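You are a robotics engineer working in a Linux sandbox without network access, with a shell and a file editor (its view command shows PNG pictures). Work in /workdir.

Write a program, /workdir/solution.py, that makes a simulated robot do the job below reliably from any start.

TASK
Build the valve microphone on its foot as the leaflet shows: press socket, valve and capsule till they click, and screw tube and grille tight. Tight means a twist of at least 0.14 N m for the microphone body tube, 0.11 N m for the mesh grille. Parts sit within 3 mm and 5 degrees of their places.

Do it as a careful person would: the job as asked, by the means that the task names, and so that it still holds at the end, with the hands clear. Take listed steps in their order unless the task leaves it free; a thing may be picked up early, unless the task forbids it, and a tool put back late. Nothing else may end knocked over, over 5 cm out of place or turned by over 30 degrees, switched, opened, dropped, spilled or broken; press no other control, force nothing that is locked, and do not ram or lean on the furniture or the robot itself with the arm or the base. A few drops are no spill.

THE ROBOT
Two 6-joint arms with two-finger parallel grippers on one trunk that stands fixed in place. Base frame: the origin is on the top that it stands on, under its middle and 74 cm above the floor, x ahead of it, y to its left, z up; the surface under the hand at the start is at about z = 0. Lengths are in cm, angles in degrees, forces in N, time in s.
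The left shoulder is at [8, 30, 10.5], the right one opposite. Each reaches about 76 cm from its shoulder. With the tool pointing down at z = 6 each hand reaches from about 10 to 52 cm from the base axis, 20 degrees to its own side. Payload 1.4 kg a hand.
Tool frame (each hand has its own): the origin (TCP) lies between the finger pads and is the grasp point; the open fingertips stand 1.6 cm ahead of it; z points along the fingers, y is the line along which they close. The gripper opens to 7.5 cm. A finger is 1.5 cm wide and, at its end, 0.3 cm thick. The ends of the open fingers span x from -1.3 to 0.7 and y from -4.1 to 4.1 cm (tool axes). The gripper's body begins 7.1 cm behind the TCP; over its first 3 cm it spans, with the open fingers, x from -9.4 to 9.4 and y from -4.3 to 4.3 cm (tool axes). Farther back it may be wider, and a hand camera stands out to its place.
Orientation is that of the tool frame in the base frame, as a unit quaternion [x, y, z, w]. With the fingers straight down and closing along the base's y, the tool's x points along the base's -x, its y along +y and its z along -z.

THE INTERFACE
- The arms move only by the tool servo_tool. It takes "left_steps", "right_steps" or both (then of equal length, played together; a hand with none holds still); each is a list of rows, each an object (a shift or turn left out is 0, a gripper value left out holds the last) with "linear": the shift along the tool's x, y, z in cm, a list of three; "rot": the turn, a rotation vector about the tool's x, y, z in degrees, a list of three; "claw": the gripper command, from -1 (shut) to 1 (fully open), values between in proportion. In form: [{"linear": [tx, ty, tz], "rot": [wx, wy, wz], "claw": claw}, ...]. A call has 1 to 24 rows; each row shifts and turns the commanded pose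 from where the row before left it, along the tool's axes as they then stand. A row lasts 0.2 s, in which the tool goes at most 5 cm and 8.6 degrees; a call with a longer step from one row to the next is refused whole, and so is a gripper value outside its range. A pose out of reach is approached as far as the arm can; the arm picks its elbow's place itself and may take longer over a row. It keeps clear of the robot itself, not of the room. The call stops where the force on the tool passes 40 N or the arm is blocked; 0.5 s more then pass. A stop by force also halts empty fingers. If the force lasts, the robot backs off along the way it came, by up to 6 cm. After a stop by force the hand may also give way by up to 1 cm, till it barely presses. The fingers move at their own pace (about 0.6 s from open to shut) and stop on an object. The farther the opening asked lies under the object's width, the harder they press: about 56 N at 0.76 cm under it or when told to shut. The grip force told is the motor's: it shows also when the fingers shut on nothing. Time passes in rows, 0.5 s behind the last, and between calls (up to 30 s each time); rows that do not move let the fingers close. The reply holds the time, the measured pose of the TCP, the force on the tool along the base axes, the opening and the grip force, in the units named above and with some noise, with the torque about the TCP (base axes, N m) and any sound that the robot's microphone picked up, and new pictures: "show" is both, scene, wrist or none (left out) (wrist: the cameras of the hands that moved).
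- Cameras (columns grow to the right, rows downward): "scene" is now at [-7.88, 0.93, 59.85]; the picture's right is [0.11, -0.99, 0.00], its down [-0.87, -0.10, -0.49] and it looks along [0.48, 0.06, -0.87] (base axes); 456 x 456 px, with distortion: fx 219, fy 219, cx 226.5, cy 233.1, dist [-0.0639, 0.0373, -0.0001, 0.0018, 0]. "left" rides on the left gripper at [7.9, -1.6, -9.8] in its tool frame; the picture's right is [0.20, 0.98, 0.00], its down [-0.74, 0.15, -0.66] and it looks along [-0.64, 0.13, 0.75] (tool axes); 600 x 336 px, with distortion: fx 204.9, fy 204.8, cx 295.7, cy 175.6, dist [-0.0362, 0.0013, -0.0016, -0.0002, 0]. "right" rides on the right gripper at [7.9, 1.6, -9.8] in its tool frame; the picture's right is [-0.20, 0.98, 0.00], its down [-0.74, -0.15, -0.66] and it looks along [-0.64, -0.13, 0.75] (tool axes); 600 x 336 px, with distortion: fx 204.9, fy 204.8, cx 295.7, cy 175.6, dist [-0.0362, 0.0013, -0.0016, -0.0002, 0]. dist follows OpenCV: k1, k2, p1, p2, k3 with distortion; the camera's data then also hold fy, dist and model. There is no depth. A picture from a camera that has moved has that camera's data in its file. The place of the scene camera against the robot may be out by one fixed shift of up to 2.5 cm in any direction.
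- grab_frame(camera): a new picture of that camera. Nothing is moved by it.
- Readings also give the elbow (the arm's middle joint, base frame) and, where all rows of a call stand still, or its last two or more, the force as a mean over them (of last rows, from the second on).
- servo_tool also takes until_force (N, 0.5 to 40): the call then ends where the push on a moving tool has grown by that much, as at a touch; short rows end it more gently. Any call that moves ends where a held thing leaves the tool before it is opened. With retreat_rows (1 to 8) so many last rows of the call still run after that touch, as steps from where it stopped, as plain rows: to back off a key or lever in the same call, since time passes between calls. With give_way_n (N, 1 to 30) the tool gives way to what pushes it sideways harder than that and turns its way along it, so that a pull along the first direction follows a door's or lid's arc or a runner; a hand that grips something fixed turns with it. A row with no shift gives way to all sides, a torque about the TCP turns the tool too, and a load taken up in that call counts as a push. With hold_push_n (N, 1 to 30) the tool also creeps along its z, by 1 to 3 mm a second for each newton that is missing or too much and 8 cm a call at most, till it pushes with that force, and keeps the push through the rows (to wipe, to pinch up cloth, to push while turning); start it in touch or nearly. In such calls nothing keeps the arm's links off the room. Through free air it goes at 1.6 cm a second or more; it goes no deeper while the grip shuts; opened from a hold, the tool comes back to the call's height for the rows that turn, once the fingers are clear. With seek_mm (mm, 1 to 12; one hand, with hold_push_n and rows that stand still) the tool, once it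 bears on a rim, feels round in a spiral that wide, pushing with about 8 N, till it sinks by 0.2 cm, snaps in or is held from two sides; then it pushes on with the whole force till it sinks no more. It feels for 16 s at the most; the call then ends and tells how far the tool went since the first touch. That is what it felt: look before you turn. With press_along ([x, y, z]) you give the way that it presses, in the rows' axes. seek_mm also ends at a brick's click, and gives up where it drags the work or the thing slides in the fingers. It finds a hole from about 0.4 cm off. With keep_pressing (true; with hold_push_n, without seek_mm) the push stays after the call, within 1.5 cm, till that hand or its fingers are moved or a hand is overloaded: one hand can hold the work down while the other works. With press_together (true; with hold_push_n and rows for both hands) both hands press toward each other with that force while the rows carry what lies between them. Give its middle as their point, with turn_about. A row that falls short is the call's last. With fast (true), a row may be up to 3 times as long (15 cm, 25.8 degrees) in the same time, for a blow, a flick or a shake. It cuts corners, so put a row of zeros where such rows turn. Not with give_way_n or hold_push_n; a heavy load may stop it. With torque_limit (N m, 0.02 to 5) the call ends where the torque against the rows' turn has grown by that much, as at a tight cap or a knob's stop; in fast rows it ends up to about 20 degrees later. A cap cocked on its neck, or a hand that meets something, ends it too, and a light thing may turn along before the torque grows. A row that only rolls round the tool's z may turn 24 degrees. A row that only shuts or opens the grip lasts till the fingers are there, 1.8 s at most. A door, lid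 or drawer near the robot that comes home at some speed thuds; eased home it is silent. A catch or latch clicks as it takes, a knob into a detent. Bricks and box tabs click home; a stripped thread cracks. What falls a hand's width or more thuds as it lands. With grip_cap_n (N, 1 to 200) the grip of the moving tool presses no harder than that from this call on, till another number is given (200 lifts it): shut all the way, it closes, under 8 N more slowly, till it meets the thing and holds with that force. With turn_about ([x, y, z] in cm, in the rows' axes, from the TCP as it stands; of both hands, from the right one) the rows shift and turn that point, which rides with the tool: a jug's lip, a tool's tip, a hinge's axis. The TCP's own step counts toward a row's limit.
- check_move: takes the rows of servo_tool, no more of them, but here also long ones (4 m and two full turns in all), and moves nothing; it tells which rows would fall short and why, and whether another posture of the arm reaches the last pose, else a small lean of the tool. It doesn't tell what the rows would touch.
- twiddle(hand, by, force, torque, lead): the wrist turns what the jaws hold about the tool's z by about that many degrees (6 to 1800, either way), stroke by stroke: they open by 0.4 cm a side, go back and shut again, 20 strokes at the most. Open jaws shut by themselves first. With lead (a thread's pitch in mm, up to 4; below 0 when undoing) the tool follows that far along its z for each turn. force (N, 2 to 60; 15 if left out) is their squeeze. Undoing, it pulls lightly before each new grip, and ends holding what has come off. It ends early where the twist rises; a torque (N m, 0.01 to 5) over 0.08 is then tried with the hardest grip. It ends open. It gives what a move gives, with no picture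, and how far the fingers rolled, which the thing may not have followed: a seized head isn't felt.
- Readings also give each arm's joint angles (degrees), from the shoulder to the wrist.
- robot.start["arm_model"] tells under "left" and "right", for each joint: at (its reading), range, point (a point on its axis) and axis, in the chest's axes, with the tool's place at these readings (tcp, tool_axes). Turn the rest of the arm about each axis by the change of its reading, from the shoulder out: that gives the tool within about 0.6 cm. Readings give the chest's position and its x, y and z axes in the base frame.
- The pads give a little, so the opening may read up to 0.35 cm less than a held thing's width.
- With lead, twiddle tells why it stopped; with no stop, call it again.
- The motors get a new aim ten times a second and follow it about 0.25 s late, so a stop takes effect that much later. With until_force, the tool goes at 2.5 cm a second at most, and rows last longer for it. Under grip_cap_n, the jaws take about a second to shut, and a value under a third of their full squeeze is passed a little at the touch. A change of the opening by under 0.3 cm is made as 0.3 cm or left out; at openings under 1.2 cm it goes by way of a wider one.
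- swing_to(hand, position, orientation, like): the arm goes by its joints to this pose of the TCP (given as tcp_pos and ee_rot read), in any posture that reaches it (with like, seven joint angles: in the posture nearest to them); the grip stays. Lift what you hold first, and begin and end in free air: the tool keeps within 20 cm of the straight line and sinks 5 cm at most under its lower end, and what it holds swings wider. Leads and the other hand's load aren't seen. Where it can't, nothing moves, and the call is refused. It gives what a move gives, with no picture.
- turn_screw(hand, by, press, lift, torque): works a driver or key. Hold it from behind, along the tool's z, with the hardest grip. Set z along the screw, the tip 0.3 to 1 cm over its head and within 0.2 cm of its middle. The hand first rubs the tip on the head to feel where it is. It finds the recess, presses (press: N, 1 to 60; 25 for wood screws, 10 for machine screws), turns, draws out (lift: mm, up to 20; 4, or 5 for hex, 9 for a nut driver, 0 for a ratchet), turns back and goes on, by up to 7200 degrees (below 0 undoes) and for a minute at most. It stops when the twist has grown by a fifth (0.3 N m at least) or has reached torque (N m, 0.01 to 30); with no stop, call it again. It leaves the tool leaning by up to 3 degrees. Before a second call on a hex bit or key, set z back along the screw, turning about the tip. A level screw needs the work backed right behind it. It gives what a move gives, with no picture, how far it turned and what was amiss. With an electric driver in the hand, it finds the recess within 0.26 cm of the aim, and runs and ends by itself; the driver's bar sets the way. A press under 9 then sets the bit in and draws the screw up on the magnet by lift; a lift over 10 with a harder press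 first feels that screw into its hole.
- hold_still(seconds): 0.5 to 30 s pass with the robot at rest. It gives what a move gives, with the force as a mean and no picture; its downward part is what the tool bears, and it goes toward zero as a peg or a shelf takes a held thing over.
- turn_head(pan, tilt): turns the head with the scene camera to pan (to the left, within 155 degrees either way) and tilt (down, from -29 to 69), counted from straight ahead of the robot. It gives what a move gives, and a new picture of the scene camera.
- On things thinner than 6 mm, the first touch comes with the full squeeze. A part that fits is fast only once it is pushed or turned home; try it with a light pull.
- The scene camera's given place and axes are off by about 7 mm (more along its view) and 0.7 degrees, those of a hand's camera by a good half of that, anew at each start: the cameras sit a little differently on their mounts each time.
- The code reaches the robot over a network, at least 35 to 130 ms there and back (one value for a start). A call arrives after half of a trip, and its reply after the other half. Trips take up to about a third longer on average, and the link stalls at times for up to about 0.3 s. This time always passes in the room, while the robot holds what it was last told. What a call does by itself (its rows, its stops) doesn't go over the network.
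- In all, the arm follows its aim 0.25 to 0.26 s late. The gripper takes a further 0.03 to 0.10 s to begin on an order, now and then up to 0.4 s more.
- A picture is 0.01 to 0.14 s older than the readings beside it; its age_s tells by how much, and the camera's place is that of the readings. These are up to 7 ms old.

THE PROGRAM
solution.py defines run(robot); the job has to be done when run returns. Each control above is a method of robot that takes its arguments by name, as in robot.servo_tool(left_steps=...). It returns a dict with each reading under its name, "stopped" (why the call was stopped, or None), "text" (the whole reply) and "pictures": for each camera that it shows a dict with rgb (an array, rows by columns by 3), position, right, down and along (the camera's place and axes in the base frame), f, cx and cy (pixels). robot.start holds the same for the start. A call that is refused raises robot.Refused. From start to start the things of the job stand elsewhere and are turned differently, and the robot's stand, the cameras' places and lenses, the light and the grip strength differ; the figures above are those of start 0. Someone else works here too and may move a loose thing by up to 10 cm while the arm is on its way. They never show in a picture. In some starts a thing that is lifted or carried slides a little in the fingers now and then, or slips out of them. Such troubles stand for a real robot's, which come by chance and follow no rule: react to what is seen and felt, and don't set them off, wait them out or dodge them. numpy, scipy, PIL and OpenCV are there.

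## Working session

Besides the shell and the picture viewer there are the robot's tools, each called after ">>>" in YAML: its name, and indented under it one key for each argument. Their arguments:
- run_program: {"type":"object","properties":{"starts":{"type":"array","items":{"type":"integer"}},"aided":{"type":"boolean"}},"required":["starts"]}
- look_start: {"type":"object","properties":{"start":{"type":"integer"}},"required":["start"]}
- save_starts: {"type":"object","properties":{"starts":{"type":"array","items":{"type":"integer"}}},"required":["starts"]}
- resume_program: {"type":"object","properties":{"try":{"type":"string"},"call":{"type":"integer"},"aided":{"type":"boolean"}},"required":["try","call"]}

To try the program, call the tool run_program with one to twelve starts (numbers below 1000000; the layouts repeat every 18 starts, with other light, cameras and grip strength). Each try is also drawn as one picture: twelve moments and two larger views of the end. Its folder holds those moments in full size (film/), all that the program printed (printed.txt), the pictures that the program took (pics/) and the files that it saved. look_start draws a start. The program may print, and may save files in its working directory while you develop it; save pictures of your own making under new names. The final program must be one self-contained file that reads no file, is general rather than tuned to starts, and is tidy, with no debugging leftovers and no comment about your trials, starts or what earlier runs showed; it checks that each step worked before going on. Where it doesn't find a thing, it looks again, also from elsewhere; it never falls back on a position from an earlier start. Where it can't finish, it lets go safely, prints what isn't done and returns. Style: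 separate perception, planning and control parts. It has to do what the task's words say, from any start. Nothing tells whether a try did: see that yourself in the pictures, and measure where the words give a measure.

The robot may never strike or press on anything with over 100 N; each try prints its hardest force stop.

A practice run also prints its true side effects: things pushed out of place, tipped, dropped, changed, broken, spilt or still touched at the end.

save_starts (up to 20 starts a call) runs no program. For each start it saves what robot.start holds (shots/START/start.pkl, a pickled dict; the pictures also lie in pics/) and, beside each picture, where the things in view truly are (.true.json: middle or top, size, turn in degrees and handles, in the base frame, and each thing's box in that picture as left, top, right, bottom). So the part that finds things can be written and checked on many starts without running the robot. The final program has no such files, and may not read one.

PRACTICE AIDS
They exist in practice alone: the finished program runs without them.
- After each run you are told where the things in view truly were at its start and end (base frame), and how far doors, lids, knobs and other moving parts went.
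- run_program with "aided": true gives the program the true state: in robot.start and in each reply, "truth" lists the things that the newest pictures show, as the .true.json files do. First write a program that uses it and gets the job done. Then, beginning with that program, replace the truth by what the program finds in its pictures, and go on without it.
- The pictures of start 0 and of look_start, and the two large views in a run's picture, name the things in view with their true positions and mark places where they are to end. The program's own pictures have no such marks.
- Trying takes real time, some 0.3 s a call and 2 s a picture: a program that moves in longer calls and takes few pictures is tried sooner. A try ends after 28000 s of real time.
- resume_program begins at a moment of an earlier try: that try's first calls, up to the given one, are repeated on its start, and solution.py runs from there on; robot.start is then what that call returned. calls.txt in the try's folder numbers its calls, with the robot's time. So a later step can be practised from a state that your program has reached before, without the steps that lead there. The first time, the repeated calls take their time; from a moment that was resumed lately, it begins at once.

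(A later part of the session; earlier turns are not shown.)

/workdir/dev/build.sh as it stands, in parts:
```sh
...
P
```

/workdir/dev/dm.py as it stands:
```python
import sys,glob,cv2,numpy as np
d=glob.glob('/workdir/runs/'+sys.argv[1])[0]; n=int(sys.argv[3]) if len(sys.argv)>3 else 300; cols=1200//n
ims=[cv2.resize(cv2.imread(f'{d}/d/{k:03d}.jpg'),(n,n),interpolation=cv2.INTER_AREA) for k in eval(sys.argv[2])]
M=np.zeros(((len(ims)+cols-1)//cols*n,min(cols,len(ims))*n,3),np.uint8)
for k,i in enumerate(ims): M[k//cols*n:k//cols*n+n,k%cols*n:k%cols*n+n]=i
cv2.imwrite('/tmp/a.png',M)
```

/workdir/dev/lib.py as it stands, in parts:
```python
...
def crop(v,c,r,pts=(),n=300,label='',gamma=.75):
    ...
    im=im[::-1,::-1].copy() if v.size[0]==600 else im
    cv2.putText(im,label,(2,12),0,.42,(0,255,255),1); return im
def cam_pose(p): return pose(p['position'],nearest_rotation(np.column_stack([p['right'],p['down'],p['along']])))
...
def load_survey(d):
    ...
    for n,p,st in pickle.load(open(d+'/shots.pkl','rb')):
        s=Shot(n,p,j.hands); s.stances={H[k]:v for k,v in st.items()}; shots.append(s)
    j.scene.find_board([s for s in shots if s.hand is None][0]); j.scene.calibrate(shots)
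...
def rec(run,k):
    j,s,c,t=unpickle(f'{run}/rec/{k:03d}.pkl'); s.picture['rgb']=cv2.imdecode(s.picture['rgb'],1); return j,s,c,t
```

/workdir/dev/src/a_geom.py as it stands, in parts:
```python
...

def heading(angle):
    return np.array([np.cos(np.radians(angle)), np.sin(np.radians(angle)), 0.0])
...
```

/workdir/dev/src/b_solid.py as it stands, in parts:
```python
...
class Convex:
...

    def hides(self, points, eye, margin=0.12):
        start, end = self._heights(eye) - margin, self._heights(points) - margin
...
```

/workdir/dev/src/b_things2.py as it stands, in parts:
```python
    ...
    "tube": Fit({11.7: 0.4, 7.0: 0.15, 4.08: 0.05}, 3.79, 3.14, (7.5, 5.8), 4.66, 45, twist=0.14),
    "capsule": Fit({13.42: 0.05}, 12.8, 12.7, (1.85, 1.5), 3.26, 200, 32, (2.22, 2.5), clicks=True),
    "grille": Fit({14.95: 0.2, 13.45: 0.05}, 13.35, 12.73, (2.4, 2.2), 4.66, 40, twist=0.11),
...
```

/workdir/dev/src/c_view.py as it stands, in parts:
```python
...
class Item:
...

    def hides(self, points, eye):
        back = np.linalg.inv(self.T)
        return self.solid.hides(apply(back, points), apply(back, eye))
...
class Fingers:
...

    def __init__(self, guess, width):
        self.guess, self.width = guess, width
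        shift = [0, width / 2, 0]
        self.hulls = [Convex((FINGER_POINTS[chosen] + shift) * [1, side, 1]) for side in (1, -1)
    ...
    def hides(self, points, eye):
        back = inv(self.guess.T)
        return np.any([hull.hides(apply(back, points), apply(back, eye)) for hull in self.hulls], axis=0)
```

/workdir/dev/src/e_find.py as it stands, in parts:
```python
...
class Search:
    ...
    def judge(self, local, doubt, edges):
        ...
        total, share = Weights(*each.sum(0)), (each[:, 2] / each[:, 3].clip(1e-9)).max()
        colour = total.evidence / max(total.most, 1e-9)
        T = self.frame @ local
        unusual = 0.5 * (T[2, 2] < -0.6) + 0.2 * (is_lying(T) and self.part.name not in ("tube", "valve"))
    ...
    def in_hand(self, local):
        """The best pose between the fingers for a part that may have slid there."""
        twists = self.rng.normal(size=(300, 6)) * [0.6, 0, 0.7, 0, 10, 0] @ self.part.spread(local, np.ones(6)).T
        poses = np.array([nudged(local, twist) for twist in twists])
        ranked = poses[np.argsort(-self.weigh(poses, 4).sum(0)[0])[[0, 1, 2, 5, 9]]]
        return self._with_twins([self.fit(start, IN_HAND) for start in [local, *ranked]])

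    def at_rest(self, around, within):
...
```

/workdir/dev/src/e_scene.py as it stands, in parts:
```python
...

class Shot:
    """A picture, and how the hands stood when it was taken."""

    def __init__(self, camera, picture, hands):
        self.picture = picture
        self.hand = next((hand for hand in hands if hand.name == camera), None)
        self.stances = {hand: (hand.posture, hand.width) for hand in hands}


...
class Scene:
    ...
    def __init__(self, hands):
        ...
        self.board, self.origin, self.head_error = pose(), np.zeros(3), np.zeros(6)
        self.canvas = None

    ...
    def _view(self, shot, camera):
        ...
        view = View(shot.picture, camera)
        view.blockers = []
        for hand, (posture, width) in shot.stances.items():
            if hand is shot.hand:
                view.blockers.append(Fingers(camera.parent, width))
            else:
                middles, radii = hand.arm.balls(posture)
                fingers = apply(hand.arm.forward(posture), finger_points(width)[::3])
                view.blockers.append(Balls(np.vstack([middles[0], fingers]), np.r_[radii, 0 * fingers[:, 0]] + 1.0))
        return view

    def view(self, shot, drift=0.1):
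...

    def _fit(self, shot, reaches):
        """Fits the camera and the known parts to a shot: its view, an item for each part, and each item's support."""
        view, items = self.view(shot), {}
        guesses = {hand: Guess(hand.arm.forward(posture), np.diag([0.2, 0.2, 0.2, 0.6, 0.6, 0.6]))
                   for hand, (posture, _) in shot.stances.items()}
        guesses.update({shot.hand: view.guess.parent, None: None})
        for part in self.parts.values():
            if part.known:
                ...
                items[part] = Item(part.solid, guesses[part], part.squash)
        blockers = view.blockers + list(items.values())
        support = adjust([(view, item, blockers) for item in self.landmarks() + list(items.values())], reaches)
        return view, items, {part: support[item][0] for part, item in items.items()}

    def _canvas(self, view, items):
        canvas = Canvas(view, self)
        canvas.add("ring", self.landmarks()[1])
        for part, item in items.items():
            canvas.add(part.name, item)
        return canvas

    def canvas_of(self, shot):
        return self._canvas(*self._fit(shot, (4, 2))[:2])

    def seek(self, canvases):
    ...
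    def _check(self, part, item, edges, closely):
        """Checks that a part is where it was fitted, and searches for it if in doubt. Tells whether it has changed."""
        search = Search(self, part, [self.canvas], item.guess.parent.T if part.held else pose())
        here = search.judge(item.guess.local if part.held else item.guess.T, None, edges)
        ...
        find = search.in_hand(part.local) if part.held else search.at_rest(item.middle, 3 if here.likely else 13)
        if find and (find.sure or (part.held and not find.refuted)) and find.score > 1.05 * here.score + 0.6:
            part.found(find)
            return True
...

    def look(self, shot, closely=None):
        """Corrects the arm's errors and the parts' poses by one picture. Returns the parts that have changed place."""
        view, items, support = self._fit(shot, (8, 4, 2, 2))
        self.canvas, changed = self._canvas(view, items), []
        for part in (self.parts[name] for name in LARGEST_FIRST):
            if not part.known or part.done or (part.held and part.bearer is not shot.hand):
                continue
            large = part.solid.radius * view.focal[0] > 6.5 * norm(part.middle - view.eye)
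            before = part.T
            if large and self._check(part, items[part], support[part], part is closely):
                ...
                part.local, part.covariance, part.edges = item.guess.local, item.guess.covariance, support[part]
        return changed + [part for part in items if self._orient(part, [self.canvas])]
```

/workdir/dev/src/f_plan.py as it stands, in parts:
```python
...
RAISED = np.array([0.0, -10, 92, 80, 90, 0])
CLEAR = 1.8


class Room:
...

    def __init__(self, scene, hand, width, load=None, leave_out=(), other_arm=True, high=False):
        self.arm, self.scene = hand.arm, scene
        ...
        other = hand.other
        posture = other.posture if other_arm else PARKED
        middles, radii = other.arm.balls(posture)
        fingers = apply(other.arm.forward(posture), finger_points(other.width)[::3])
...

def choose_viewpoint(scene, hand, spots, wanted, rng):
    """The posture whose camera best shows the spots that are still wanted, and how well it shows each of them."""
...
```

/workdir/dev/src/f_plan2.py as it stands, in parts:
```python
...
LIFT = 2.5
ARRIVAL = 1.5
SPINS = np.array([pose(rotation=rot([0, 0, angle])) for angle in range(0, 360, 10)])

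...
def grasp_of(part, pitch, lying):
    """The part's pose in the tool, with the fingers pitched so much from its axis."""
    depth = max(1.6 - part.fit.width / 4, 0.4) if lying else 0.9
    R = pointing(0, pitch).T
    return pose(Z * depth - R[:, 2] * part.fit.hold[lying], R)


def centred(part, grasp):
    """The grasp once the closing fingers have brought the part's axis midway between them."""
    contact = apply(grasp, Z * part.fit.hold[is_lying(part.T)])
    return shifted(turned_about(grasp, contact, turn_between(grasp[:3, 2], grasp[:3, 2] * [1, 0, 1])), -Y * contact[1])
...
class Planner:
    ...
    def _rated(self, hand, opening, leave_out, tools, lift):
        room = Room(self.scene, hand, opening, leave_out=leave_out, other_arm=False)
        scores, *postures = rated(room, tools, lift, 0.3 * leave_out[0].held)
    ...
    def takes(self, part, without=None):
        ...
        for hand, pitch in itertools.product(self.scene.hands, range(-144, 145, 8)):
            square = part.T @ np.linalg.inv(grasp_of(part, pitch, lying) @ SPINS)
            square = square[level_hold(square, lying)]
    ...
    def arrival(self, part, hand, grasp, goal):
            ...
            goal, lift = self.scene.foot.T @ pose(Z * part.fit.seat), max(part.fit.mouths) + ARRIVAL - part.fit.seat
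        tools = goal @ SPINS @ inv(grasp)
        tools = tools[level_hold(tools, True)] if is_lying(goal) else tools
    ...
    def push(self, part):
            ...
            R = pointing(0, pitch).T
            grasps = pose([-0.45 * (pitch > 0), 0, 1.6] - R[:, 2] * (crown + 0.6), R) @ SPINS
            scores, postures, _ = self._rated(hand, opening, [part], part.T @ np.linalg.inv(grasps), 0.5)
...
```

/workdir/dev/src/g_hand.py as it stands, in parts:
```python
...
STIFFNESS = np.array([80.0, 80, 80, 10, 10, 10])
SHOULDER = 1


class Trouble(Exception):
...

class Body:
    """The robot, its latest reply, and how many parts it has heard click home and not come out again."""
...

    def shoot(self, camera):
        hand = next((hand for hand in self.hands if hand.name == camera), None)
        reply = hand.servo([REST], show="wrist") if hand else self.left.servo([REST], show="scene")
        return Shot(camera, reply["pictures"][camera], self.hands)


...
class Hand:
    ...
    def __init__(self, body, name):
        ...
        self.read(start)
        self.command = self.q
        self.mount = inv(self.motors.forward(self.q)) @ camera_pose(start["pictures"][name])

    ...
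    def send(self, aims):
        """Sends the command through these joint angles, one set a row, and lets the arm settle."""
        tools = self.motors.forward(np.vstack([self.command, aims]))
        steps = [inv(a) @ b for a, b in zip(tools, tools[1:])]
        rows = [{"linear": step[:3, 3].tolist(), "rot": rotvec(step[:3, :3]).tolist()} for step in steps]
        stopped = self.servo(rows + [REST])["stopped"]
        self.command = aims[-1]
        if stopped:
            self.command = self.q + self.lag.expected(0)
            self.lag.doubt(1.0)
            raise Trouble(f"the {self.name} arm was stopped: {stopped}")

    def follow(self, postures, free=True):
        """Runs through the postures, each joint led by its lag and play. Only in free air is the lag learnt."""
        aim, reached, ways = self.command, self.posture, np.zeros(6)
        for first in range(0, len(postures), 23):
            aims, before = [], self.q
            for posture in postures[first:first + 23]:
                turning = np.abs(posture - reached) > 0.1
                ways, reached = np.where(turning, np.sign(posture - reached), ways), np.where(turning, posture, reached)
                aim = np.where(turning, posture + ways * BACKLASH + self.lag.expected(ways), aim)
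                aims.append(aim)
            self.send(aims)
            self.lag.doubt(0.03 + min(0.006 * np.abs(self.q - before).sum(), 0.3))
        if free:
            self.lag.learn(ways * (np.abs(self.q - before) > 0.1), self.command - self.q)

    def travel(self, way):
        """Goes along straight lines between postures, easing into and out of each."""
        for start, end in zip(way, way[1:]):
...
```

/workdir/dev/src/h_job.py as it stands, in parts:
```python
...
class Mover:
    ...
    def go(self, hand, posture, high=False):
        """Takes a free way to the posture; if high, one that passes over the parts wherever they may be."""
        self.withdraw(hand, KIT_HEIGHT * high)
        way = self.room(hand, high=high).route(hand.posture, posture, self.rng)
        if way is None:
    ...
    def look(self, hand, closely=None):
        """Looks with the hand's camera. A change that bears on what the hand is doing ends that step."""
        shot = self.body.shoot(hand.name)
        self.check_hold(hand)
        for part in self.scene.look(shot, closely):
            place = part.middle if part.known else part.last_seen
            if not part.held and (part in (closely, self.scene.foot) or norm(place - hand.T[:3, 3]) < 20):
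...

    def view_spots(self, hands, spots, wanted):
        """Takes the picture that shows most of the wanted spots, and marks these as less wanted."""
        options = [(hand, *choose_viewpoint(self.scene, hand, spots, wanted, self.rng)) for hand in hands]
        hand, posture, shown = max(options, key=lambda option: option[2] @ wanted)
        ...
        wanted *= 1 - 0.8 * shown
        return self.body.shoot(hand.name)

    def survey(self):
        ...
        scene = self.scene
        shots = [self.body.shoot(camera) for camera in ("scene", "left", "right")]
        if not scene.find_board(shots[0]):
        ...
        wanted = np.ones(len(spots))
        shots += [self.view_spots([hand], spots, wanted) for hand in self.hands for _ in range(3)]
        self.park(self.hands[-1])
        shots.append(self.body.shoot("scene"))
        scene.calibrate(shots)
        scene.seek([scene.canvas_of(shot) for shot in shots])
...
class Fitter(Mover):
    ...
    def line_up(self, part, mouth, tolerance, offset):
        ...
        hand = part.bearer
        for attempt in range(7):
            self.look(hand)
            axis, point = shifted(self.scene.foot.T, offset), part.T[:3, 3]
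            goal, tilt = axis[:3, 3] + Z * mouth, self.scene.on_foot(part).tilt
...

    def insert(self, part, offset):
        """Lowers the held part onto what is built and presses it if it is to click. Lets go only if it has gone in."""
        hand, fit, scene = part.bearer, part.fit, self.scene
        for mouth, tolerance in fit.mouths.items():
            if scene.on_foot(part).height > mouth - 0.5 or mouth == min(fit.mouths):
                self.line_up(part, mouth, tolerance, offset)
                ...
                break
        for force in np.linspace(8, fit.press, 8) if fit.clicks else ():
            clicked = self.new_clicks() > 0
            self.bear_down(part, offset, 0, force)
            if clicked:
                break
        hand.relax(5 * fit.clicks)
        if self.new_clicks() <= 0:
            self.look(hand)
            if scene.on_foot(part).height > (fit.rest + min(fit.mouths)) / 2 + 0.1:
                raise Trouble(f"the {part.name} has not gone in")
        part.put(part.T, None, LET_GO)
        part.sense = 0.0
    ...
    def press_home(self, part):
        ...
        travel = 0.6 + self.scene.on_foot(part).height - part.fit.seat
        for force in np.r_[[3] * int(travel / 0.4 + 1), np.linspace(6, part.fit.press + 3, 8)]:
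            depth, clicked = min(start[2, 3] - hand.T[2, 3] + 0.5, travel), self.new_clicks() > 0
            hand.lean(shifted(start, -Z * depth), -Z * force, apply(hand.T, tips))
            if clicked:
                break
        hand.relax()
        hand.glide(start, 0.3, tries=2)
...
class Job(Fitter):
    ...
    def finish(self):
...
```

View /tmp/a.png

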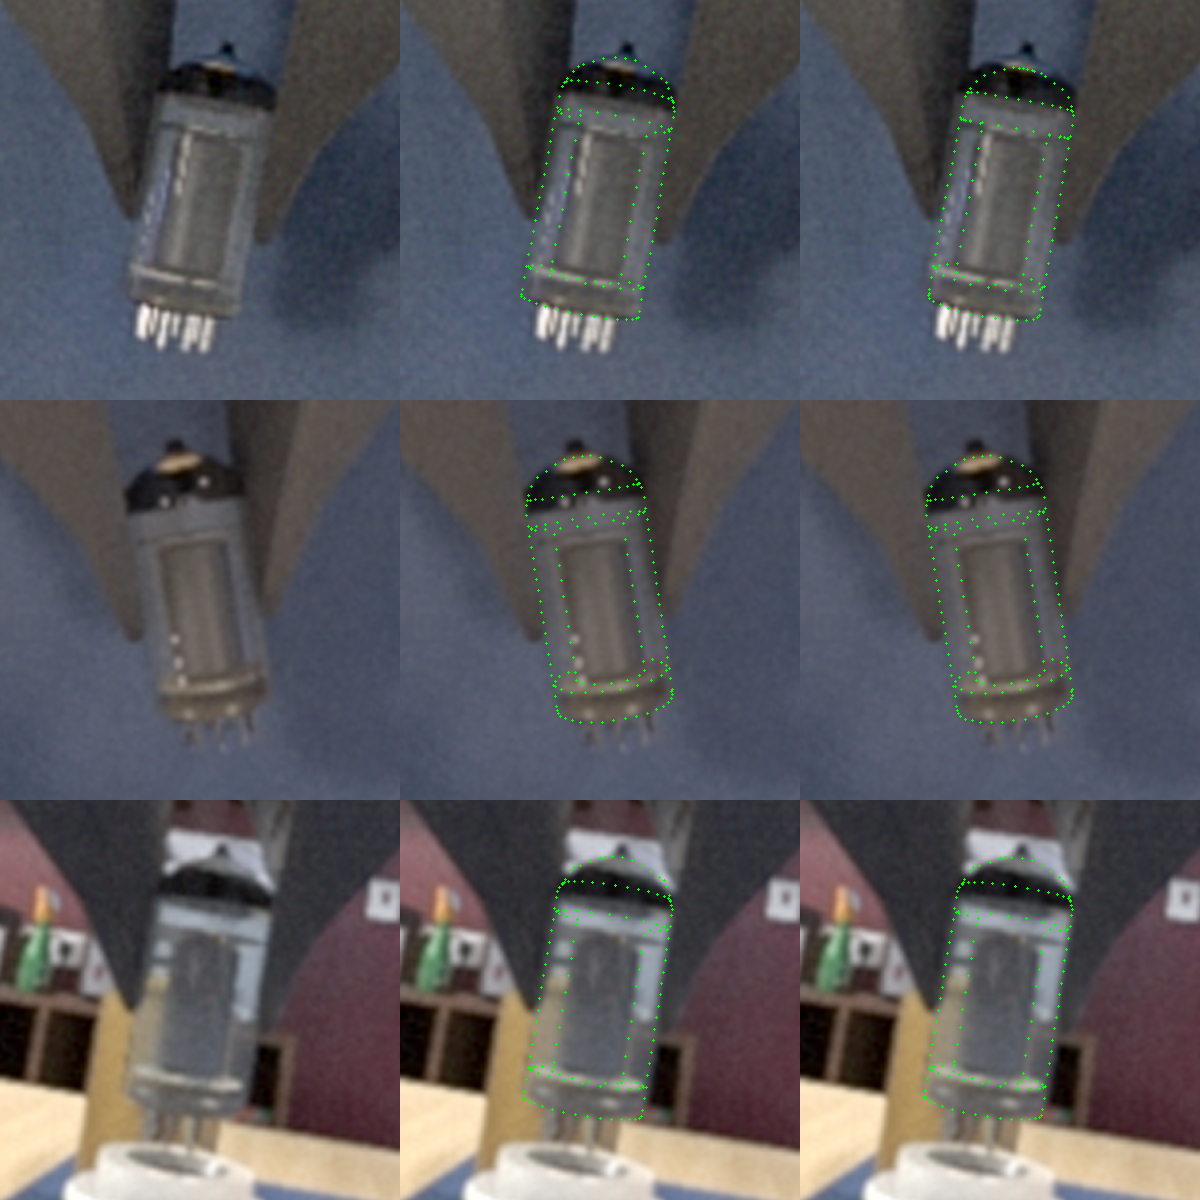

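```bash
cd /workdir/dev; cp -r src old/src_031; cat sub.py
python - <<'E'
from sub import sub
sub('a_geom.py','def heading(','''def spun_to(T, side):
    """T turned about its own z till its y lies toward the side."""
    x = unit(np.cross(side, T[:3, 2]))
    return pose(T[:3, 3], np.column_stack([x, np.cross(T[:3, 2], x), T[:3, 2]]))


def heading(''')
sub('g_hand.py','''class Body:''','''class Stopped(Trouble):
    """The robot has ended a move early."""


class Body:''',
'''    def shoot(self, camera):
        hand = next((hand for hand in self.hands if hand.name == camera), None)
        reply = hand.servo([REST], show="wrist") if hand else self.left.servo([REST], show="scene")
        return Shot(camera, reply["pictures"][camera], self.hands)
''','''    def shoot(self, *hands):
        """Shots from the cameras of these hands, or else from the head's."""
        still = {hand.name + "_steps": [REST] for hand in hands or [self.left]}
        pictures = self.call("servo_tool", show="wrist" if hands else "scene", **still)["pictures"]
        return [Shot(hand, pictures[hand.name if hand else "scene"], self.hands) for hand in hands or [None]]
''',
'''        self.command = self.q
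        self.mount''','''        self.command, self.adrift, self.watching = self.q, np.zeros(6, bool), False
        self.mount''',
'''        """Sends the command through these joint angles, one set a row, and lets the arm settle."""
        tools = self.motors.forward(np.vstack([self.command, aims]))
        steps = [inv(a) @ b for a, b in zip(tools, tools[1:])]
        rows = [{"linear": step[:3, 3].tolist(), "rot": rotvec(step[:3, :3]).tolist()} for step in steps]
        stopped = self.servo(rows + [REST])["stopped"]
        self.command = aims[-1]
        if stopped:
            self.command = self.q + self.lag.expected(0)
            self.lag.doubt(1.0)
            raise Trouble(f"the {self.name} arm was stopped: {stopped}")
''','''        """Sends the command through these joint angles, in as many rows as that takes, and lets the arm settle."""
        way, tools = [self.command], self.motors.forward(np.vstack([self.command, aims]))
        for aim, step in zip(aims, map(difference, tools[1:], tools)):
            way += list(np.linspace(way[-1], aim, int(max(norm(step[:3]) / 4.5, norm(step[3:]) / 7.5)) + 2)[1:])
        tools = self.motors.forward(np.array(way))
        steps = np.linalg.inv(tools[:-1]) @ tools[1:]
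        rows = [{"linear": step[:3, 3].tolist(), "rot": rotvec(step[:3, :3]).tolist()} for step in steps]
        for first in range(0, len(rows), MOST_ROWS):
            stopped = self.servo(rows[first:first + MOST_ROWS] + [REST])["stopped"]
            self.command = way[first + len(rows[first:first + MOST_ROWS])]
            if stopped:
                self.command, self.adrift = self.q + self.lag.expected(0), np.ones(6, bool)
                raise Stopped(f"the {self.name} arm was {stopped}")
''',
'''        """Runs through the postures, each joint led by its lag and play. Only in free air is the lag learnt."""
        aim, reached, ways = self.command, self.posture, np.zeros(6)
        for first in range(0, len(postures), 23):
            aims, before = [], self.q
            for posture in postures[first:first + 23]:
                turning = np.abs(posture - reached) > 0.1
                ways, reached = np.where(turning, np.sign(posture - reached), ways), np.where(turning, posture, reached)
                aim = np.where(turning, posture + ways * BACKLASH + self.lag.expected(ways), aim)
                aims.append(aim)
            self.send(aims)
            self.lag.doubt(0.03 + min(0.006 * np.abs(self.q - before).sum(), 0.3))
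        if free:
            self.lag.learn(ways * (np.abs(self.q - before) > 0.1), self.command - self.q)
''','''        """Runs through the postures, each joint led by its lag and play.

        In free air the joints that turn show their lag, or after a stop where the command has been left.
        """
        aims, reached, ways, before = [self.command], self.posture, np.zeros(6), self.q
        for posture in postures:
            turning = np.abs(posture - reached) > 0.1
            ways, reached = np.where(turning, np.sign(posture - reached), ways), np.where(turning, posture, reached)
            aims.append(np.where(turning, posture + ways * BACKLASH + self.lag.expected(ways), aims[-1]))
        self.send(aims[1:])
        self.lag.doubt(0.03 + min(0.006 * np.abs(self.q - before).sum(), 0.4))
        ways *= free * (np.abs(self.q - before) > 0.1)
        self.command = np.where(self.adrift & (ways != 0), self.q + self.lag.expected(ways), self.command)
        self.adrift &= ways == 0
        self.lag.learn(ways, self.command - self.q)
''',
'SHOULDER = 1\n','SHOULDER = 1\nMOST_ROWS = 23\n')

sub('e_scene.py','''    def __init__(self, camera, picture, hands):
        self.picture = picture
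        self.hand = next((hand for hand in hands if hand.name == camera), None)
        self.stances = {hand: (hand.posture, hand.width) for hand in hands}
''','''    def __init__(self, hand, picture, hands):
        self.hand, self.picture = hand, picture
        self.stances = {hand: (hand.posture, hand.width) for hand in hands}
''',
'''    """A picture, and how the hands stood when it was taken."""''','''    """A picture, the hand that took it if the head did not, and how the hands stood."""''',
'self.canvas = None','self.canvases = []',
'''        view.blockers = []
        for hand, (posture, width) in shot.stances.items():
            if hand is shot.hand:
                view.blockers.append(Fingers(camera.parent, width))
            else:
                middles, radii = hand.arm.balls(posture)
                fingers = apply(hand.arm.forward(posture), finger_points(width)[::3])
                view.blockers.append(Balls(np.vstack([middles[0], fingers]), np.r_[radii, 0 * fingers[:, 0]] + 1.0))
        return view
''','''        view.blockers = []
        for hand, (posture, width) in shot.stances.items():
            view.blockers += [Fingers(camera.parent, width)] if hand is shot.hand else bulk_of(hand.arm, posture, width)
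        return view
''',
'''class Shot:''','''def bulk_of(arm, posture, width):
    """An arm and its fingers as they hide things from a camera that they do not carry."""
    middles, radii = arm.balls(posture)
    return [Balls(middles[0], radii + 0.8), Fingers(Guess(arm.forward(posture)), width, 0.25)]


class Shot:''',
'''    def _fit(self, shot, reaches):
        """Fits the camera and the known parts to a shot: its view, an item for each part, and each item's support."""
        view, items = self.view(shot), {}
        guesses = {hand: Guess(hand.arm.forward(posture), np.diag([0.2, 0.2, 0.2, 0.6, 0.6, 0.6]))
                   for hand, (posture, _) in shot.stances.items()}
        guesses.update({shot.hand: view.guess.parent, None: None})
''','''    def _fit(self, shots, reaches):
        """Fits cameras and known parts to shots of one moment. Gives the views, and each part's item and support."""
        views, items = [self.view(shot) for shot in shots], {}
        guesses = {hand: Guess(hand.arm.forward(posture), np.diag([0.2, 0.2, 0.2, 0.6, 0.6, 0.6]))
                   for hand, (posture, _) in shots[0].stances.items()}
        guesses.update({shot.hand: view.guess.parent for shot, view in zip(shots, views)})
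        guesses[None] = None
''',
'''        blockers = view.blockers + list(items.values())
        support = adjust([(view, item, blockers) for item in self.landmarks() + list(items.values())], reaches)
        return view, items, {part: support[item][0] for part, item in items.items()}

    def _canvas(self, view, items):
        canvas = Canvas(view, self)
        canvas.add("ring", self.landmarks()[1])
        for part, item in items.items():
            canvas.add(part.name, item)
        return canvas

    def canvas_of(self, shot):
        return self._canvas(*self._fit(shot, (4, 2))[:2])
''','''        things = self.landmarks() + list(items.values())
        support = adjust([(view, item, view.blockers + things[2:]) for view in views for item in things], reaches)
        self.canvases = [Canvas(view, self) for view in views]
        for canvas in self.canvases:
            for name, item in zip(["ring"] + [part.name for part in items], things[1:]):
                canvas.add(name, item)
        return views, items, {part: support[item][0] for part, item in items.items()}

    def canvas_of(self, shot):
        self._fit([shot], (4, 2))
        return self.canvases[0]
''',
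'Search(self, part, [self.canvas],','Search(self, part, self.canvases,',
'''    def look(self, shot, closely=None):
        """Corrects the arm's errors and the parts' poses by one picture. Returns the parts that have changed place."""
        view, items, support = self._fit(shot, (8, 4, 2, 2))
        self.canvas, changed = self._canvas(view, items), []
        for part in (self.parts[name] for name in LARGEST_FIRST):
            if not part.known or part.done or (part.held and part.bearer is not shot.hand):
                continue
            large = part.solid.radius * view.focal[0] > 6.5 * norm(part.middle - view.eye)
''','''    def look(self, shots, closely=None):
        """Corrects the arms' errors and the parts' poses by shots of one moment. Returns the parts that have moved."""
        (views, items, support), changed = self._fit(shots, (8, 4, 2, 2)), []
        for part in (self.parts[name] for name in LARGEST_FIRST):
            if not part.known or part.done or (part.held and part.bearer is not shots[0].hand):
                continue
            large = any(part.solid.radius * view.focal[0] > 6.5 * norm(part.middle - view.eye) for view in views)
''',
'''                view, items, support = self._fit(shot, (8, 4, 2, 2))
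                self.canvas = self._canvas(view, items)
        if shot.hand:
            self._learn(shot.hand.arm, view.guess.parent)
''','''                views, items, support = self._fit(shots, (8, 4, 2, 2))
        if shots[0].hand:
            for shot, view in zip(shots, views):
                self._learn(shot.hand.arm, view.guess.parent)
''','self._orient(part, [self.canvas])','self._orient(part, self.canvases)')
sub('c_view.py','''    def __init__(self, guess, width):
        self.guess, self.width = guess, width
''','''    def __init__(self, guess, width, margin=0.12):
        self.guess, self.width, self.margin = guess, width, margin
''','hull.hides(apply(back, points), apply(back, eye)) for','hull.hides(apply(back, points), apply(back, eye), self.margin) for',
'def hides(self, points, eye, margin=0.12):' if False else 'def hides(self, points, eye):\n        back = inv(self.guess.T)','def hides(self, points, eye):\n        back = inv(self.guess.T)')

sub('f_plan.py','''    def __init__(self, scene, hand, width, load=None, leave_out=(), other_arm=True, high=False):''','''    def __init__(self, scene, hand, width, load=None, leave_out=(), other_at=None, high=False):''',
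'''        posture = other.posture if other_arm else PARKED
''','''        posture = other.posture if other_at is None else other_at
''')
import re
s=open('src/f_plan.py').read(); i=s.index('def choose_viewpoint')
s=s[:i]+'''def random_sights(hand, spots, rng, count):
    """Random postures, the rays from the hand's camera to the spots at each, and whether these lie in the picture."""
    postures = rng.uniform([-50, -25, 50, -10, 55, -110], [85, 30, 140, 86, 125, 110], (count, 6))
    cameras = hand.arm.forward(postures) @ hand.mount
    seen = carried(np.linalg.inv(cameras), spots)
    return postures, spots - cameras[:, None, :3, 3], (np.abs(seen[..., :2]) < seen[..., 2:] * [1.25, 0.72]).all(-1)


def best_sight(hand, rooms, postures, spots, shown, wanted, blockers=()):
    """Of the postures that are free in the rooms, the one that shows most of what is wanted, and what it shows."""
    ranked = np.argsort(-shown @ wanted)[:1000]
    for room in rooms:
        ranked = ranked[room.clearance(postures[ranked]) > 2.2][:60] if len(ranked) else ranked
    if not len(ranked):
        return None, np.zeros(len(spots))
    fingers, shown = Fingers(Guess(pose()), hand.width), shown[ranked]
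    for row, T in zip(shown, hand.arm.forward(postures[ranked])):
        row *= ~fingers.hides(apply(inv(T), spots), hand.mount[:3, 3])
        for blocker in blockers:
            row *= ~blocker.hides(spots, apply(T, hand.mount[:3, 3]))
    best = np.argmax(shown @ wanted)
    return postures[ranked[best]], shown[best]


def view_from_above(scene, hand, spots, wanted, rng):
    """The posture whose camera best shows the spots that are still wanted, and how well it shows each of them."""
    postures, rays, framed = random_sights(hand, spots, rng, 4000)
    shown = framed * np.minimum(24 / norm(rays), 1) ** 2 * np.minimum(-1.3 * unit(rays)[..., 2], 1)
    return best_sight(hand, [Room(scene, hand, hand.width, other_at=PARKED, high=True)], postures, spots, shown, wanted)


def view_from_beside(scene, part, rng):
    """A posture for the free hand that shows a part going onto the foot, from across the view of the holding hand."""
    holder, hand, (high, *_) = part.bearer, part.bearer.other, part.fit.mouths
    heights = np.linspace(min(part.fit.mouths) - 2, high + ARRIVAL + 2, 8)
    ahead = unit(apply(scene.foot.T, Z * high) - (holder.T @ holder.mount)[:3, 3])
    spots = np.vstack([apply(scene.foot.T, np.outer(heights, Z)) + side * part.solid.radius * ahead for side in (-1, 1)])
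    postures, rays, framed = random_sights(hand, spots, rng, 30000)
    shown = framed * np.minimum(17 / norm(rays), 1) * (1 - (unit(rays) @ ahead) ** 2) * (1.2 - unit(rays)[..., 2] ** 2)
    seated = holder.arm.inverse(shifted(holder.T, -Z * (high + ARRIVAL - part.fit.seat)), holder.posture)[0][0]
    rooms = [Room(scene, hand, hand.width, other_at=posture, high=True) for posture in (holder.posture, seated)]
    blockers = bulk_of(holder.arm, holder.posture, holder.width)
    return best_sight(hand, rooms, postures, spots, shown, np.ones(len(spots)), blockers)[0]
'''
s=s.replace('CLEAR = 1.8\n','CLEAR = 1.8\nARRIVAL = 1.5\n')
open('src/f_plan.py','w').write(s)
sub('f_plan2.py','ARRIVAL = 1.5\n','','other_arm=False','other_at=PARKED',
'''    """The part's pose in the tool, with the fingers pitched so much from its axis."""
    depth = max(1.6 - part.fit.width / 4, 0.4) if lying else 0.9
    R = pointing(0, pitch).T
''','''    """The part's pose in the tool, with the fingers pitched so much from its axis.

    If it lies, the fingertips reach past its axis by a set amount, however they slant.
    """
    R, depth = pointing(0, pitch).T, 0.9
    if lying:
        down, bite = unit(Z - R[:, 2] * R[2, 2]), min(part.fit.width / 2 - 0.4, part.fit.width / 4 + 0.15)
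        depth = ((FINGER_POINTS @ down).max() - bite) / down[2]
''',
'''def centred(''','''def levelled(T):
    """The pose of a lying part, spun so that its y is level."""
    return spun_to(T, np.cross(Z, T[:3, 2])) if is_lying(T) else T


def centred(''',
'square = part.T @ np.linalg.inv(','square = levelled(part.T) @ np.linalg.inv(',
'tools = goal @ SPINS @ inv(grasp)','tools = levelled(goal) @ SPINS @ inv(spun_to(grasp, Y))',
'[-0.45 * (pitch > 0), 0, 1.6]','[0.55 if pitch else 0.1, 0, 1.6]')
sub('b_things2.py','12.8, 12.7, (1.85, 1.5), 3.26, 200, 32,','12.8, 12.7, (2.25, 1.5), 3.26, 200, 28,')
sub('h_job.py','''        self.withdraw(hand, KIT_HEIGHT * high)
''','''        hand.watching = False
        self.withdraw(hand, KIT_HEIGHT * high)
''',
'''        """Looks with the hand's camera. A change that bears on what the hand is doing ends that step."""
        shot = self.body.shoot(hand.name)
        self.check_hold(hand)
        for part in self.scene.look(shot, closely):
''','''        """Looks with the hand's camera, and the other's if it watches. A change that bears on the step ends it."""
        shots = self.body.shoot(hand, *[hand.other] * hand.other.watching)
        self.check_hold(hand)
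        for part in self.scene.look(shots, closely):
''',
'''    def view_spots(''','''    def watch(self, part):
        """Brings the free hand to watch from the side how a held part goes on, if it can get there."""
        hand = part.bearer.other
        posture = None if hand.watching else view_from_beside(self.scene, part, self.rng)
        if posture is not None:
            with contextlib.suppress(Trouble):
                self.go(hand, posture, high=True)
                hand.watching = True

    def view_spots(''','choose_viewpoint','view_from_above',
'return self.body.shoot(hand.name)','return self.body.shoot(hand)',
'''shots = [self.body.shoot(camera) for camera in ("scene", "left", "right")]''','''shots = self.body.shoot() + self.body.shoot(*self.hands)''',
'''        shots += [self.view_spots([hand], spots, wanted) for hand in self.hands for _ in range(3)]
''','''        for hand, _ in itertools.product(self.hands, range(3)):
            shots += self.view_spots([hand], spots, wanted)
''','shots.append(self.body.shoot("scene"))','shots += self.body.shoot()','self.body.shoot("scene"))\n            canvases.append(scene.canvas)','self.body.shoot())\n            canvases += scene.canvases',
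'''        for attempt in range(7):
            self.look(hand)
''','''        for attempt in range(7):
            self.look(hand, closely=None if attempt else part)
''',
'''        hand, fit, scene = part.bearer, part.fit, self.scene
        for mouth''','''        hand, fit, scene = part.bearer, part.fit, self.scene
        self.watch(part)
        for mouth''',
'''        for force in np.linspace(8, fit.press, 8) if fit.clicks else ():
            clicked = self.new_clicks() > 0
            self.bear_down(part, offset, 0, force)
            if clicked:
                break
        hand.relax(5 * fit.clicks)
        if self.new_clicks() <= 0:
            self.look(hand)
            if scene.on_foot(part).height > (fit.rest + min(fit.mouths)) / 2 + 0.1:
                raise Trouble(f"the {part.name} has not gone in")
        part.put''','''        hand.relax(2 * fit.clicks)
        self.check_entered(part)
        if fit.clicks:
            self.press_till_click(np.linspace(8, fit.press, 8), lambda force: self.bear_down(part, offset, 0, force))
            hand.relax(5)
            if self.new_clicks() <= 0:
                self.check_entered(part)
        part.put''',
'''    def insert(self''','''    def check_entered(self, part):
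        self.look(part.bearer)
        offset, height, tilt = self.scene.on_foot(part)
        if offset > 0.45 or tilt > 8 or height > max((part.fit.rest + min(part.fit.mouths)) / 2, part.fit.rest + 0.1) + 0.1:
            raise Trouble(f"the {part.name} has not gone in")

    def press_till_click(self, forces, press):
        """Presses with one force after another, and with one more after the click, so that the part is fully home."""
        with contextlib.suppress(Stopped):
            for force in forces:
                clicked = self.new_clicks() > 0
                press(force)
                if clicked:
                    return

    def insert(self''',
'''        for force in np.r_[[3] * int(travel / 0.4 + 1), np.linspace(6, part.fit.press + 3, 8)]:
            depth, clicked = min(start[2, 3] - hand.T[2, 3] + 0.5, travel), self.new_clicks() > 0
            hand.lean(shifted(start, -Z * depth), -Z * force, apply(hand.T, tips))
            if clicked:
                break
''','''
        def press(force):
            depth = min(start[2, 3] - hand.T[2, 3] + 0.5, travel)
            hand.lean(shifted(start, -Z * depth), -Z * force, apply(hand.T, tips))

        self.press_till_click(np.r_[[3] * int(travel / 0.4 + 1), np.linspace(6, part.fit.press + 5, 8)], press)
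''')
sub('e_find.py','''        """The best pose between the fingers for a part that may have slid there."""
        twists = self.rng.normal(size=(300, 6)) * [0.6, 0, 0.7, 0, 10, 0] @ self.part.spread(local, np.ones(6)).T
        poses = np.array([nudged(local, twist) for twist in twists])
        ranked = poses[np.argsort(-self.weigh(poses, 4).sum(0)[0])[[0, 1, 2, 5, 9]]]
        return self._with_twins([self.fit(start, IN_HAND) for start in [local, *ranked]])
''','''        """The best pose between the fingers for a part that may have slid there, most likely downward."""
        down, spread = -self.frame[2, :3] * [1, 0, 1], self.part.spread(local, np.ones(6))
        twists = self.rng.normal(size=(300, 6)) * [0.6, 0, 0.7, 0, 10, 0] @ spread.T
        poses = np.array([nudged(local, twist) for twist in twists])
        ranked = poses[np.argsort(-self.weigh(poses, 4).sum(0)[0])[[0, 1, 4]]]
        slid = [shifted(local, down * slide) for slide in np.arange(0, 2.1, 0.5)]
        return self._with_twins([self.fit(start, IN_HAND) for start in [*slid, *ranked]])
''','''        colour = total.evidence / max(total.most, 1e-9)
''','''        colour = 0.5 if self.part.held and self.solid.inside else total.evidence / max(total.most, 1e-9)
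''')
sub('e_scene.py','''        if find and (find.sure or (part.held and not find.refuted)) and find.score > 1.05 * here.score + 0.6:
''','''        lead = 2.0 if part.held and len(self.canvases) == 1 else 0.6
        if find and (find.sure or (part.held and not find.refuted)) and find.score > 1.05 * here.score + lead:
''')
E
python - <<'E'
import re
s=open('x_full.py').read()
s=s.replace("def _look(sc,shot,closely=None):\n    NOTE.clear()","def _look(sc,shots,closely=None):\n    shot=shots[0]; NOTE.clear()").replace("record(j,shot,closely); ch=_slook(sc,shot,closely)","record(j,shots,closely); ch=_slook(sc,shots,closely)")
s=s.replace("shot.hand.name[0] if shot.hand else 's'","''.join(x.hand.name[0] if x.hand else 's' for x in shots)").replace("draw(sc.canvas,","draw(sc.canvases,")
s=s.replace("""def record(j,shot,closely):
    os.makedirs('rec',exist_ok=True); c,j.scene.canvas,r=j.scene.canvas,None,j.body.reply""","""def record(j,shots,closely):
    os.makedirs('rec',exist_ok=True); c,j.scene.canvases,r=j.scene.canvases,[],j.body.reply""")
s=s.replace("s=copy.copy(shot); s.picture=dict(shot.picture,rgb=cv2.imencode('.png',shot.picture['rgb'])[1])","s=[copy.copy(x) for x in shots]\n    for x in s: x.picture=dict(x.picture,rgb=cv2.imencode('.png',x.picture['rgb'])[1])").replace("j.scene.canvas,j.body.reply=c,r","j.scene.canvases,j.body.reply=c,r")
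s=s.replace("'survey find inspect close_in","'survey find inspect watch close_in")
open('x_full.py','w').write(s)
s=open('zdev.py').read()
s=s.replace("c,state.scene.canvas=state.scene.canvas,None","c,state.scene.canvases=state.scene.canvases,[]").replace("state.scene.canvas=c","state.scene.canvases=c")
s=s.replace("def draw(canvas,name,centre,r,index,n=400):","def draw(canvases,name,centre,r,index):\n    os.makedirs('d',exist_ok=True); cv2.imwrite(f'd/{index:03d}.jpg',np.hstack([draw1(c,name,centre,r) for c in canvases]))\ndef draw1(canvas,name,centre,r,n=400):").replace("; os.makedirs('d',exist_ok=True); cv2.imwrite(f'd/{index:03d}.jpg',im)","; return im")
open('zdev.py','w').write(s)
s=open('lib.py').read()
s=s.replace("j,s,c,t=unpickle(f'{run}/rec/{k:03d}.pkl'); s.picture['rgb']=cv2.imdecode(s.picture['rgb'],1); return j,s,c,t","j,s,c,t=unpickle(f'{run}/rec/{k:03d}.pkl'); s=s if isinstance(s,list) else [s]\n    for x in s: x.picture['rgb']=cv2.imdecode(x.picture['rgb'],1)\n    return j,s,c,t").replace("s=Shot(n,p,j.hands)","s=Shot(H.get(n),p,j.hands)")
open('lib.py','w').write(s)
open('dm.py','w').write('''import sys,glob,cv2,numpy as np
d=glob.glob('/workdir/runs/'+sys.argv[1])[0]; n=int(sys.argv[3]) if len(sys.argv)>3 else 300; cols=1200//n; ims=[]
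for k in eval(sys.argv[2]):
    im=cv2.imread(f'{d}/d/{k:03d}.jpg'); ims+=[cv2.resize(im[:,a:a+400],(n,n),interpolation=cv2.INTER_AREA) for a in range(0,im.shape[1],400)]
M=np.zeros(((len(ims)+cols-1)//cols*n,min(cols,len(ims))*n,3),np.uint8)
for k,i in enumerate(ims): M[k//cols*n:k//cols*n+n,k%cols*n:k%cols*n+n]=i
cv2.imwrite('/tmp/a.png',M)
''')
E
cat p1.py
```

```text
def sub(f,*pairs):
    f='/workdir/dev/'+('' if f[0] in 'xz' else 'src/')+f; s=open(f).read()
    for a,b in zip(pairs[::2],pairs[1::2]):
        assert a in s,(f,a); s=s.replace(a,b)
    open(f,'w').write(s)
from lib import *
C=cached(); sel=[int(a) for a in sys.argv[1].split(',') if a] if ',' in sys.argv[1] else sorted(C)[int(sys.argv[1])::2]
for n in sel:
    c=C[n]; j=Job(Stub(pickle.load(open('/workdir/runs/024_start20/log.pkl','rb'))[0][2])); sc=j.scene; sc.board,sc.origin=c['board'],c['origin']; out=[]
    for k,T in c['poses'].items(): sc.parts[k].put(T,None,np.zeros(6))
    for name in FITS:
        p=sc.parts[name]; o=name[:3]
        for step in range(4):
            t=time.time(); pl=j.planner.fetch(p)
            if pl is None: o+=' NONE'; break
            h=pl.hold; o+=' %s%s%.0f%s %.1f'%('' if h.part is p else '['+h.part.name+']',h.hand.name[0],np.degrees(np.arctan2(-h.grasp[0,2],-h.grasp[2,2])),'n' if h.opening<opening_for(h.part) else '',pl.score)+('(%.0fs)'%(time.time()-t) if time.time()-t>4 else '')
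            if pl.goal is None: break
            o+='>'; h.part.local=pl.goal
        p.put(sc.foot.T@pose(Z*p.fit.rest),None,np.zeros(6))
        if p.fit.twist: h,turn=j.planner.stroke(p); o+=' S%d'%turn
        if name in('capsule','foam') and not j.planner.push(p): o+=' NOPUSH'
        sc.fix(p); out.append(o)
    print(n,'|'.join(out),flush=True)
```

```bash
cd /workdir/dev; export OMP_NUM_THREADS=1; python - <<'E'
from sub import sub
sub('f_plan2.py','depth = ((FINGER_POINTS @ down).max() - bite) / down[2]','depth = ((FINGER_POINTS[FINGER_POINTS[:, 2] > 0] @ down).max() - bite) / max(down[2], 0.3)')
E
(python p1.py 0 > /tmp/p1a.txt 2>&1 &) ; python p1.py 1 > /tmp/p1b.txt 2>&1; sleep 10; cat /tmp/p1a.txt /tmp/p1b.txt | sort -n; cat > /tmp/a.py <<'E'
exec(open('lib.py').read())
for run,k in (('031_start59',38),('031_start62',37),('031_start63',74),('031_start63',42),('031_start64',10),('031_start64',122)):
    j,s,c,t=rec(run,k); sc=j.scene; p=next((p for p in sc.parts.values() if p.held),None)
    if not p or not j.over_foot(p): print('skip',run,k); continue
    t=time.time(); q=view_from_beside(sc,p,j.rng); h=p.bearer.other; eye=(h.arm.forward(q)@h.mount)[:3,3]; e0=(p.bearer.T@p.bearer.mount)[:3,3]; m=p.T[:3,3]
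    print(p.name,q,eye-m,norm(eye-m),angle_between(eye-m,e0-m),'%.1fs'%(time.time()-t),j.room(h,high=True).route(PARKED,q,j.rng) is not None)
E
python /tmp/a.py
```

```text
0 tra l8 -0.9|soc l8 -0.9|val l104 -2.4(4s)> r56 -1.7|tub l-56 -1.5(4s)> l24 -0.8 S120|cap r32 -1.1|gri l32 -0.9 S120|foa l32 -0.9
1 tra l8 -0.9|soc l8 -0.9|val [tube]r-48 -1.0> l80 -2.2> l56 -1.5|tub r32 -0.8 S120|cap r24 -0.8|gri r24 -0.8 S90|foa l32 -0.8
3 tra l8 -1.0|soc l-0 -1.0|val l-88 -2.4> l56 -1.7|tub r80 -2.5 S120|cap l24 -0.9|gri r32 -0.8 S120|foa l32 -0.9
4 tra l8 -0.9|soc r32 -1.3|val l120 -2.0(5s)> r48 -1.3|tub r-56 -1.5> l32 -0.8 S120|cap r32 -1.2|gri l32 -0.8 S120|foa l56 -1.3
5 tra l8 -0.9|soc l8 -0.9|val [tube]l56 -0.7(4s)> l128 -2.0> r48 -1.3|tub l32 -0.8 S120|cap l24 -0.9|gri r32 -0.8 S120|foa r40 -0.9
9 tra l-0 -0.9|soc l8 -1.1|val r32 -0.8|tub l-80 -2.1> r64 -1.4 S120|cap l24 -0.8|gri l24 -0.8 S120|foa l32 -0.9
11 tra l16 -1.0|soc l8 -1.0|val l64 -2.1|tub r96 -1.9> r56 -1.2 S120|cap r32 -1.1|gri r32 -0.9 S90|foa l48 -1.1
17 tra l16 -1.0|soc l8 -1.0|val l56 -1.6|tub r-64 -1.6> r32 -0.8 S120|cap l24 -0.8|gri l32 -0.8 S120|foa l32 -0.8
20 tra l-0 -0.9|soc l8 -1.0|val l-96 -2.4(4s)> l56 -1.7|tub l56n -2.5 S120|cap l16 -0.9|gri l24 -0.9 S120|foa r40 -1.3
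24 tra l8 -1.0|soc l8 -1.0|val r-56 -2.2(4s)> l56 -1.5|tub l72 -1.9 S120|cap r24 -0.8|gri r24 -0.8 S120|foa l32 -0.8
25 tra l8 -0.9|soc l8 -1.0|val l112 -2.2(5s)> l56 -1.5|tub l-64 -1.5> l32 -0.8 S120|cap l24 -1.0|gri l32 -0.8 S120|foa l32 -0.8
26 tra l8 -0.9|soc l-0 -1.0|val l-96 -2.6> l56 -1.6|tub r72 -1.9 S120|cap l24 -0.8|gri l32 -0.8 S90|foa l32 -1.0
28 tra l-0 -1.1|soc l-8 -1.3|val l64 -1.9|tub l24 -0.8 S120|cap l24 -0.9|gri l24 -0.8 S120|foa r40 -0.9
30 tra l8 -1.0|soc l8 -1.1|val l88 -2.2> l56 -1.5|tub r64 -1.6 S120|cap l24 -1.4|gri r24 -0.8 S120|foa l40 -0.9
31 tra l-0 -0.9|soc l-0 -1.1|val l-112 -2.4(5s)> l56 -1.7|tub l56 -1.8 S120|cap l16 -1.2|gri r32 -0.8 S90|foa l24 -1.0
32 tra r16 -1.0|soc r8 -1.0|val r72 -1.9|tub r-64 -1.5> l32 -0.8 S120|cap l24 -0.8|gri r24 -1.0 S120|foa l40 -0.9
34 tra l8 -0.9|soc r24 -1.3|val l56 -1.9|tub r72 -2.0 S120|cap l32 -1.1|gri l48 -1.0 S90|foa l32 -0.8
valve [ -0.42 -18.21 110.61  63.18  63.84 -21.56] [-11.88  19.37  12.26] 25.822521212585958 98.41040148354367 0.5s True
valve [ 62.33  -0.31 110.66   7.81  70.73  42.86] [-19.39  -9.48  11.8 ] 24.597843479731978 99.49042929210658 0.6s True
capsule [ 36.81 -13.23 116.81  21.97  56.87 -29.25] [ -2.5  -23.31   2.97] 23.632789098794568 102.8600308173501 0.5s True
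tube [ -1.14 -13.54 107.    58.67  63.09 -49.39] [-2.6  24.71  7.9 ] 26.075536248414302 86.99171917632064 0.5s True
skip 031_start64 10
skip 031_start64 122
```

```bash
cd /workdir; dev/build.sh dev/zdev.py dev/x_full.py; python -m pyflakes solution.py 2>&1 | head
```

```text
python3.13: No module named pyflakes
```

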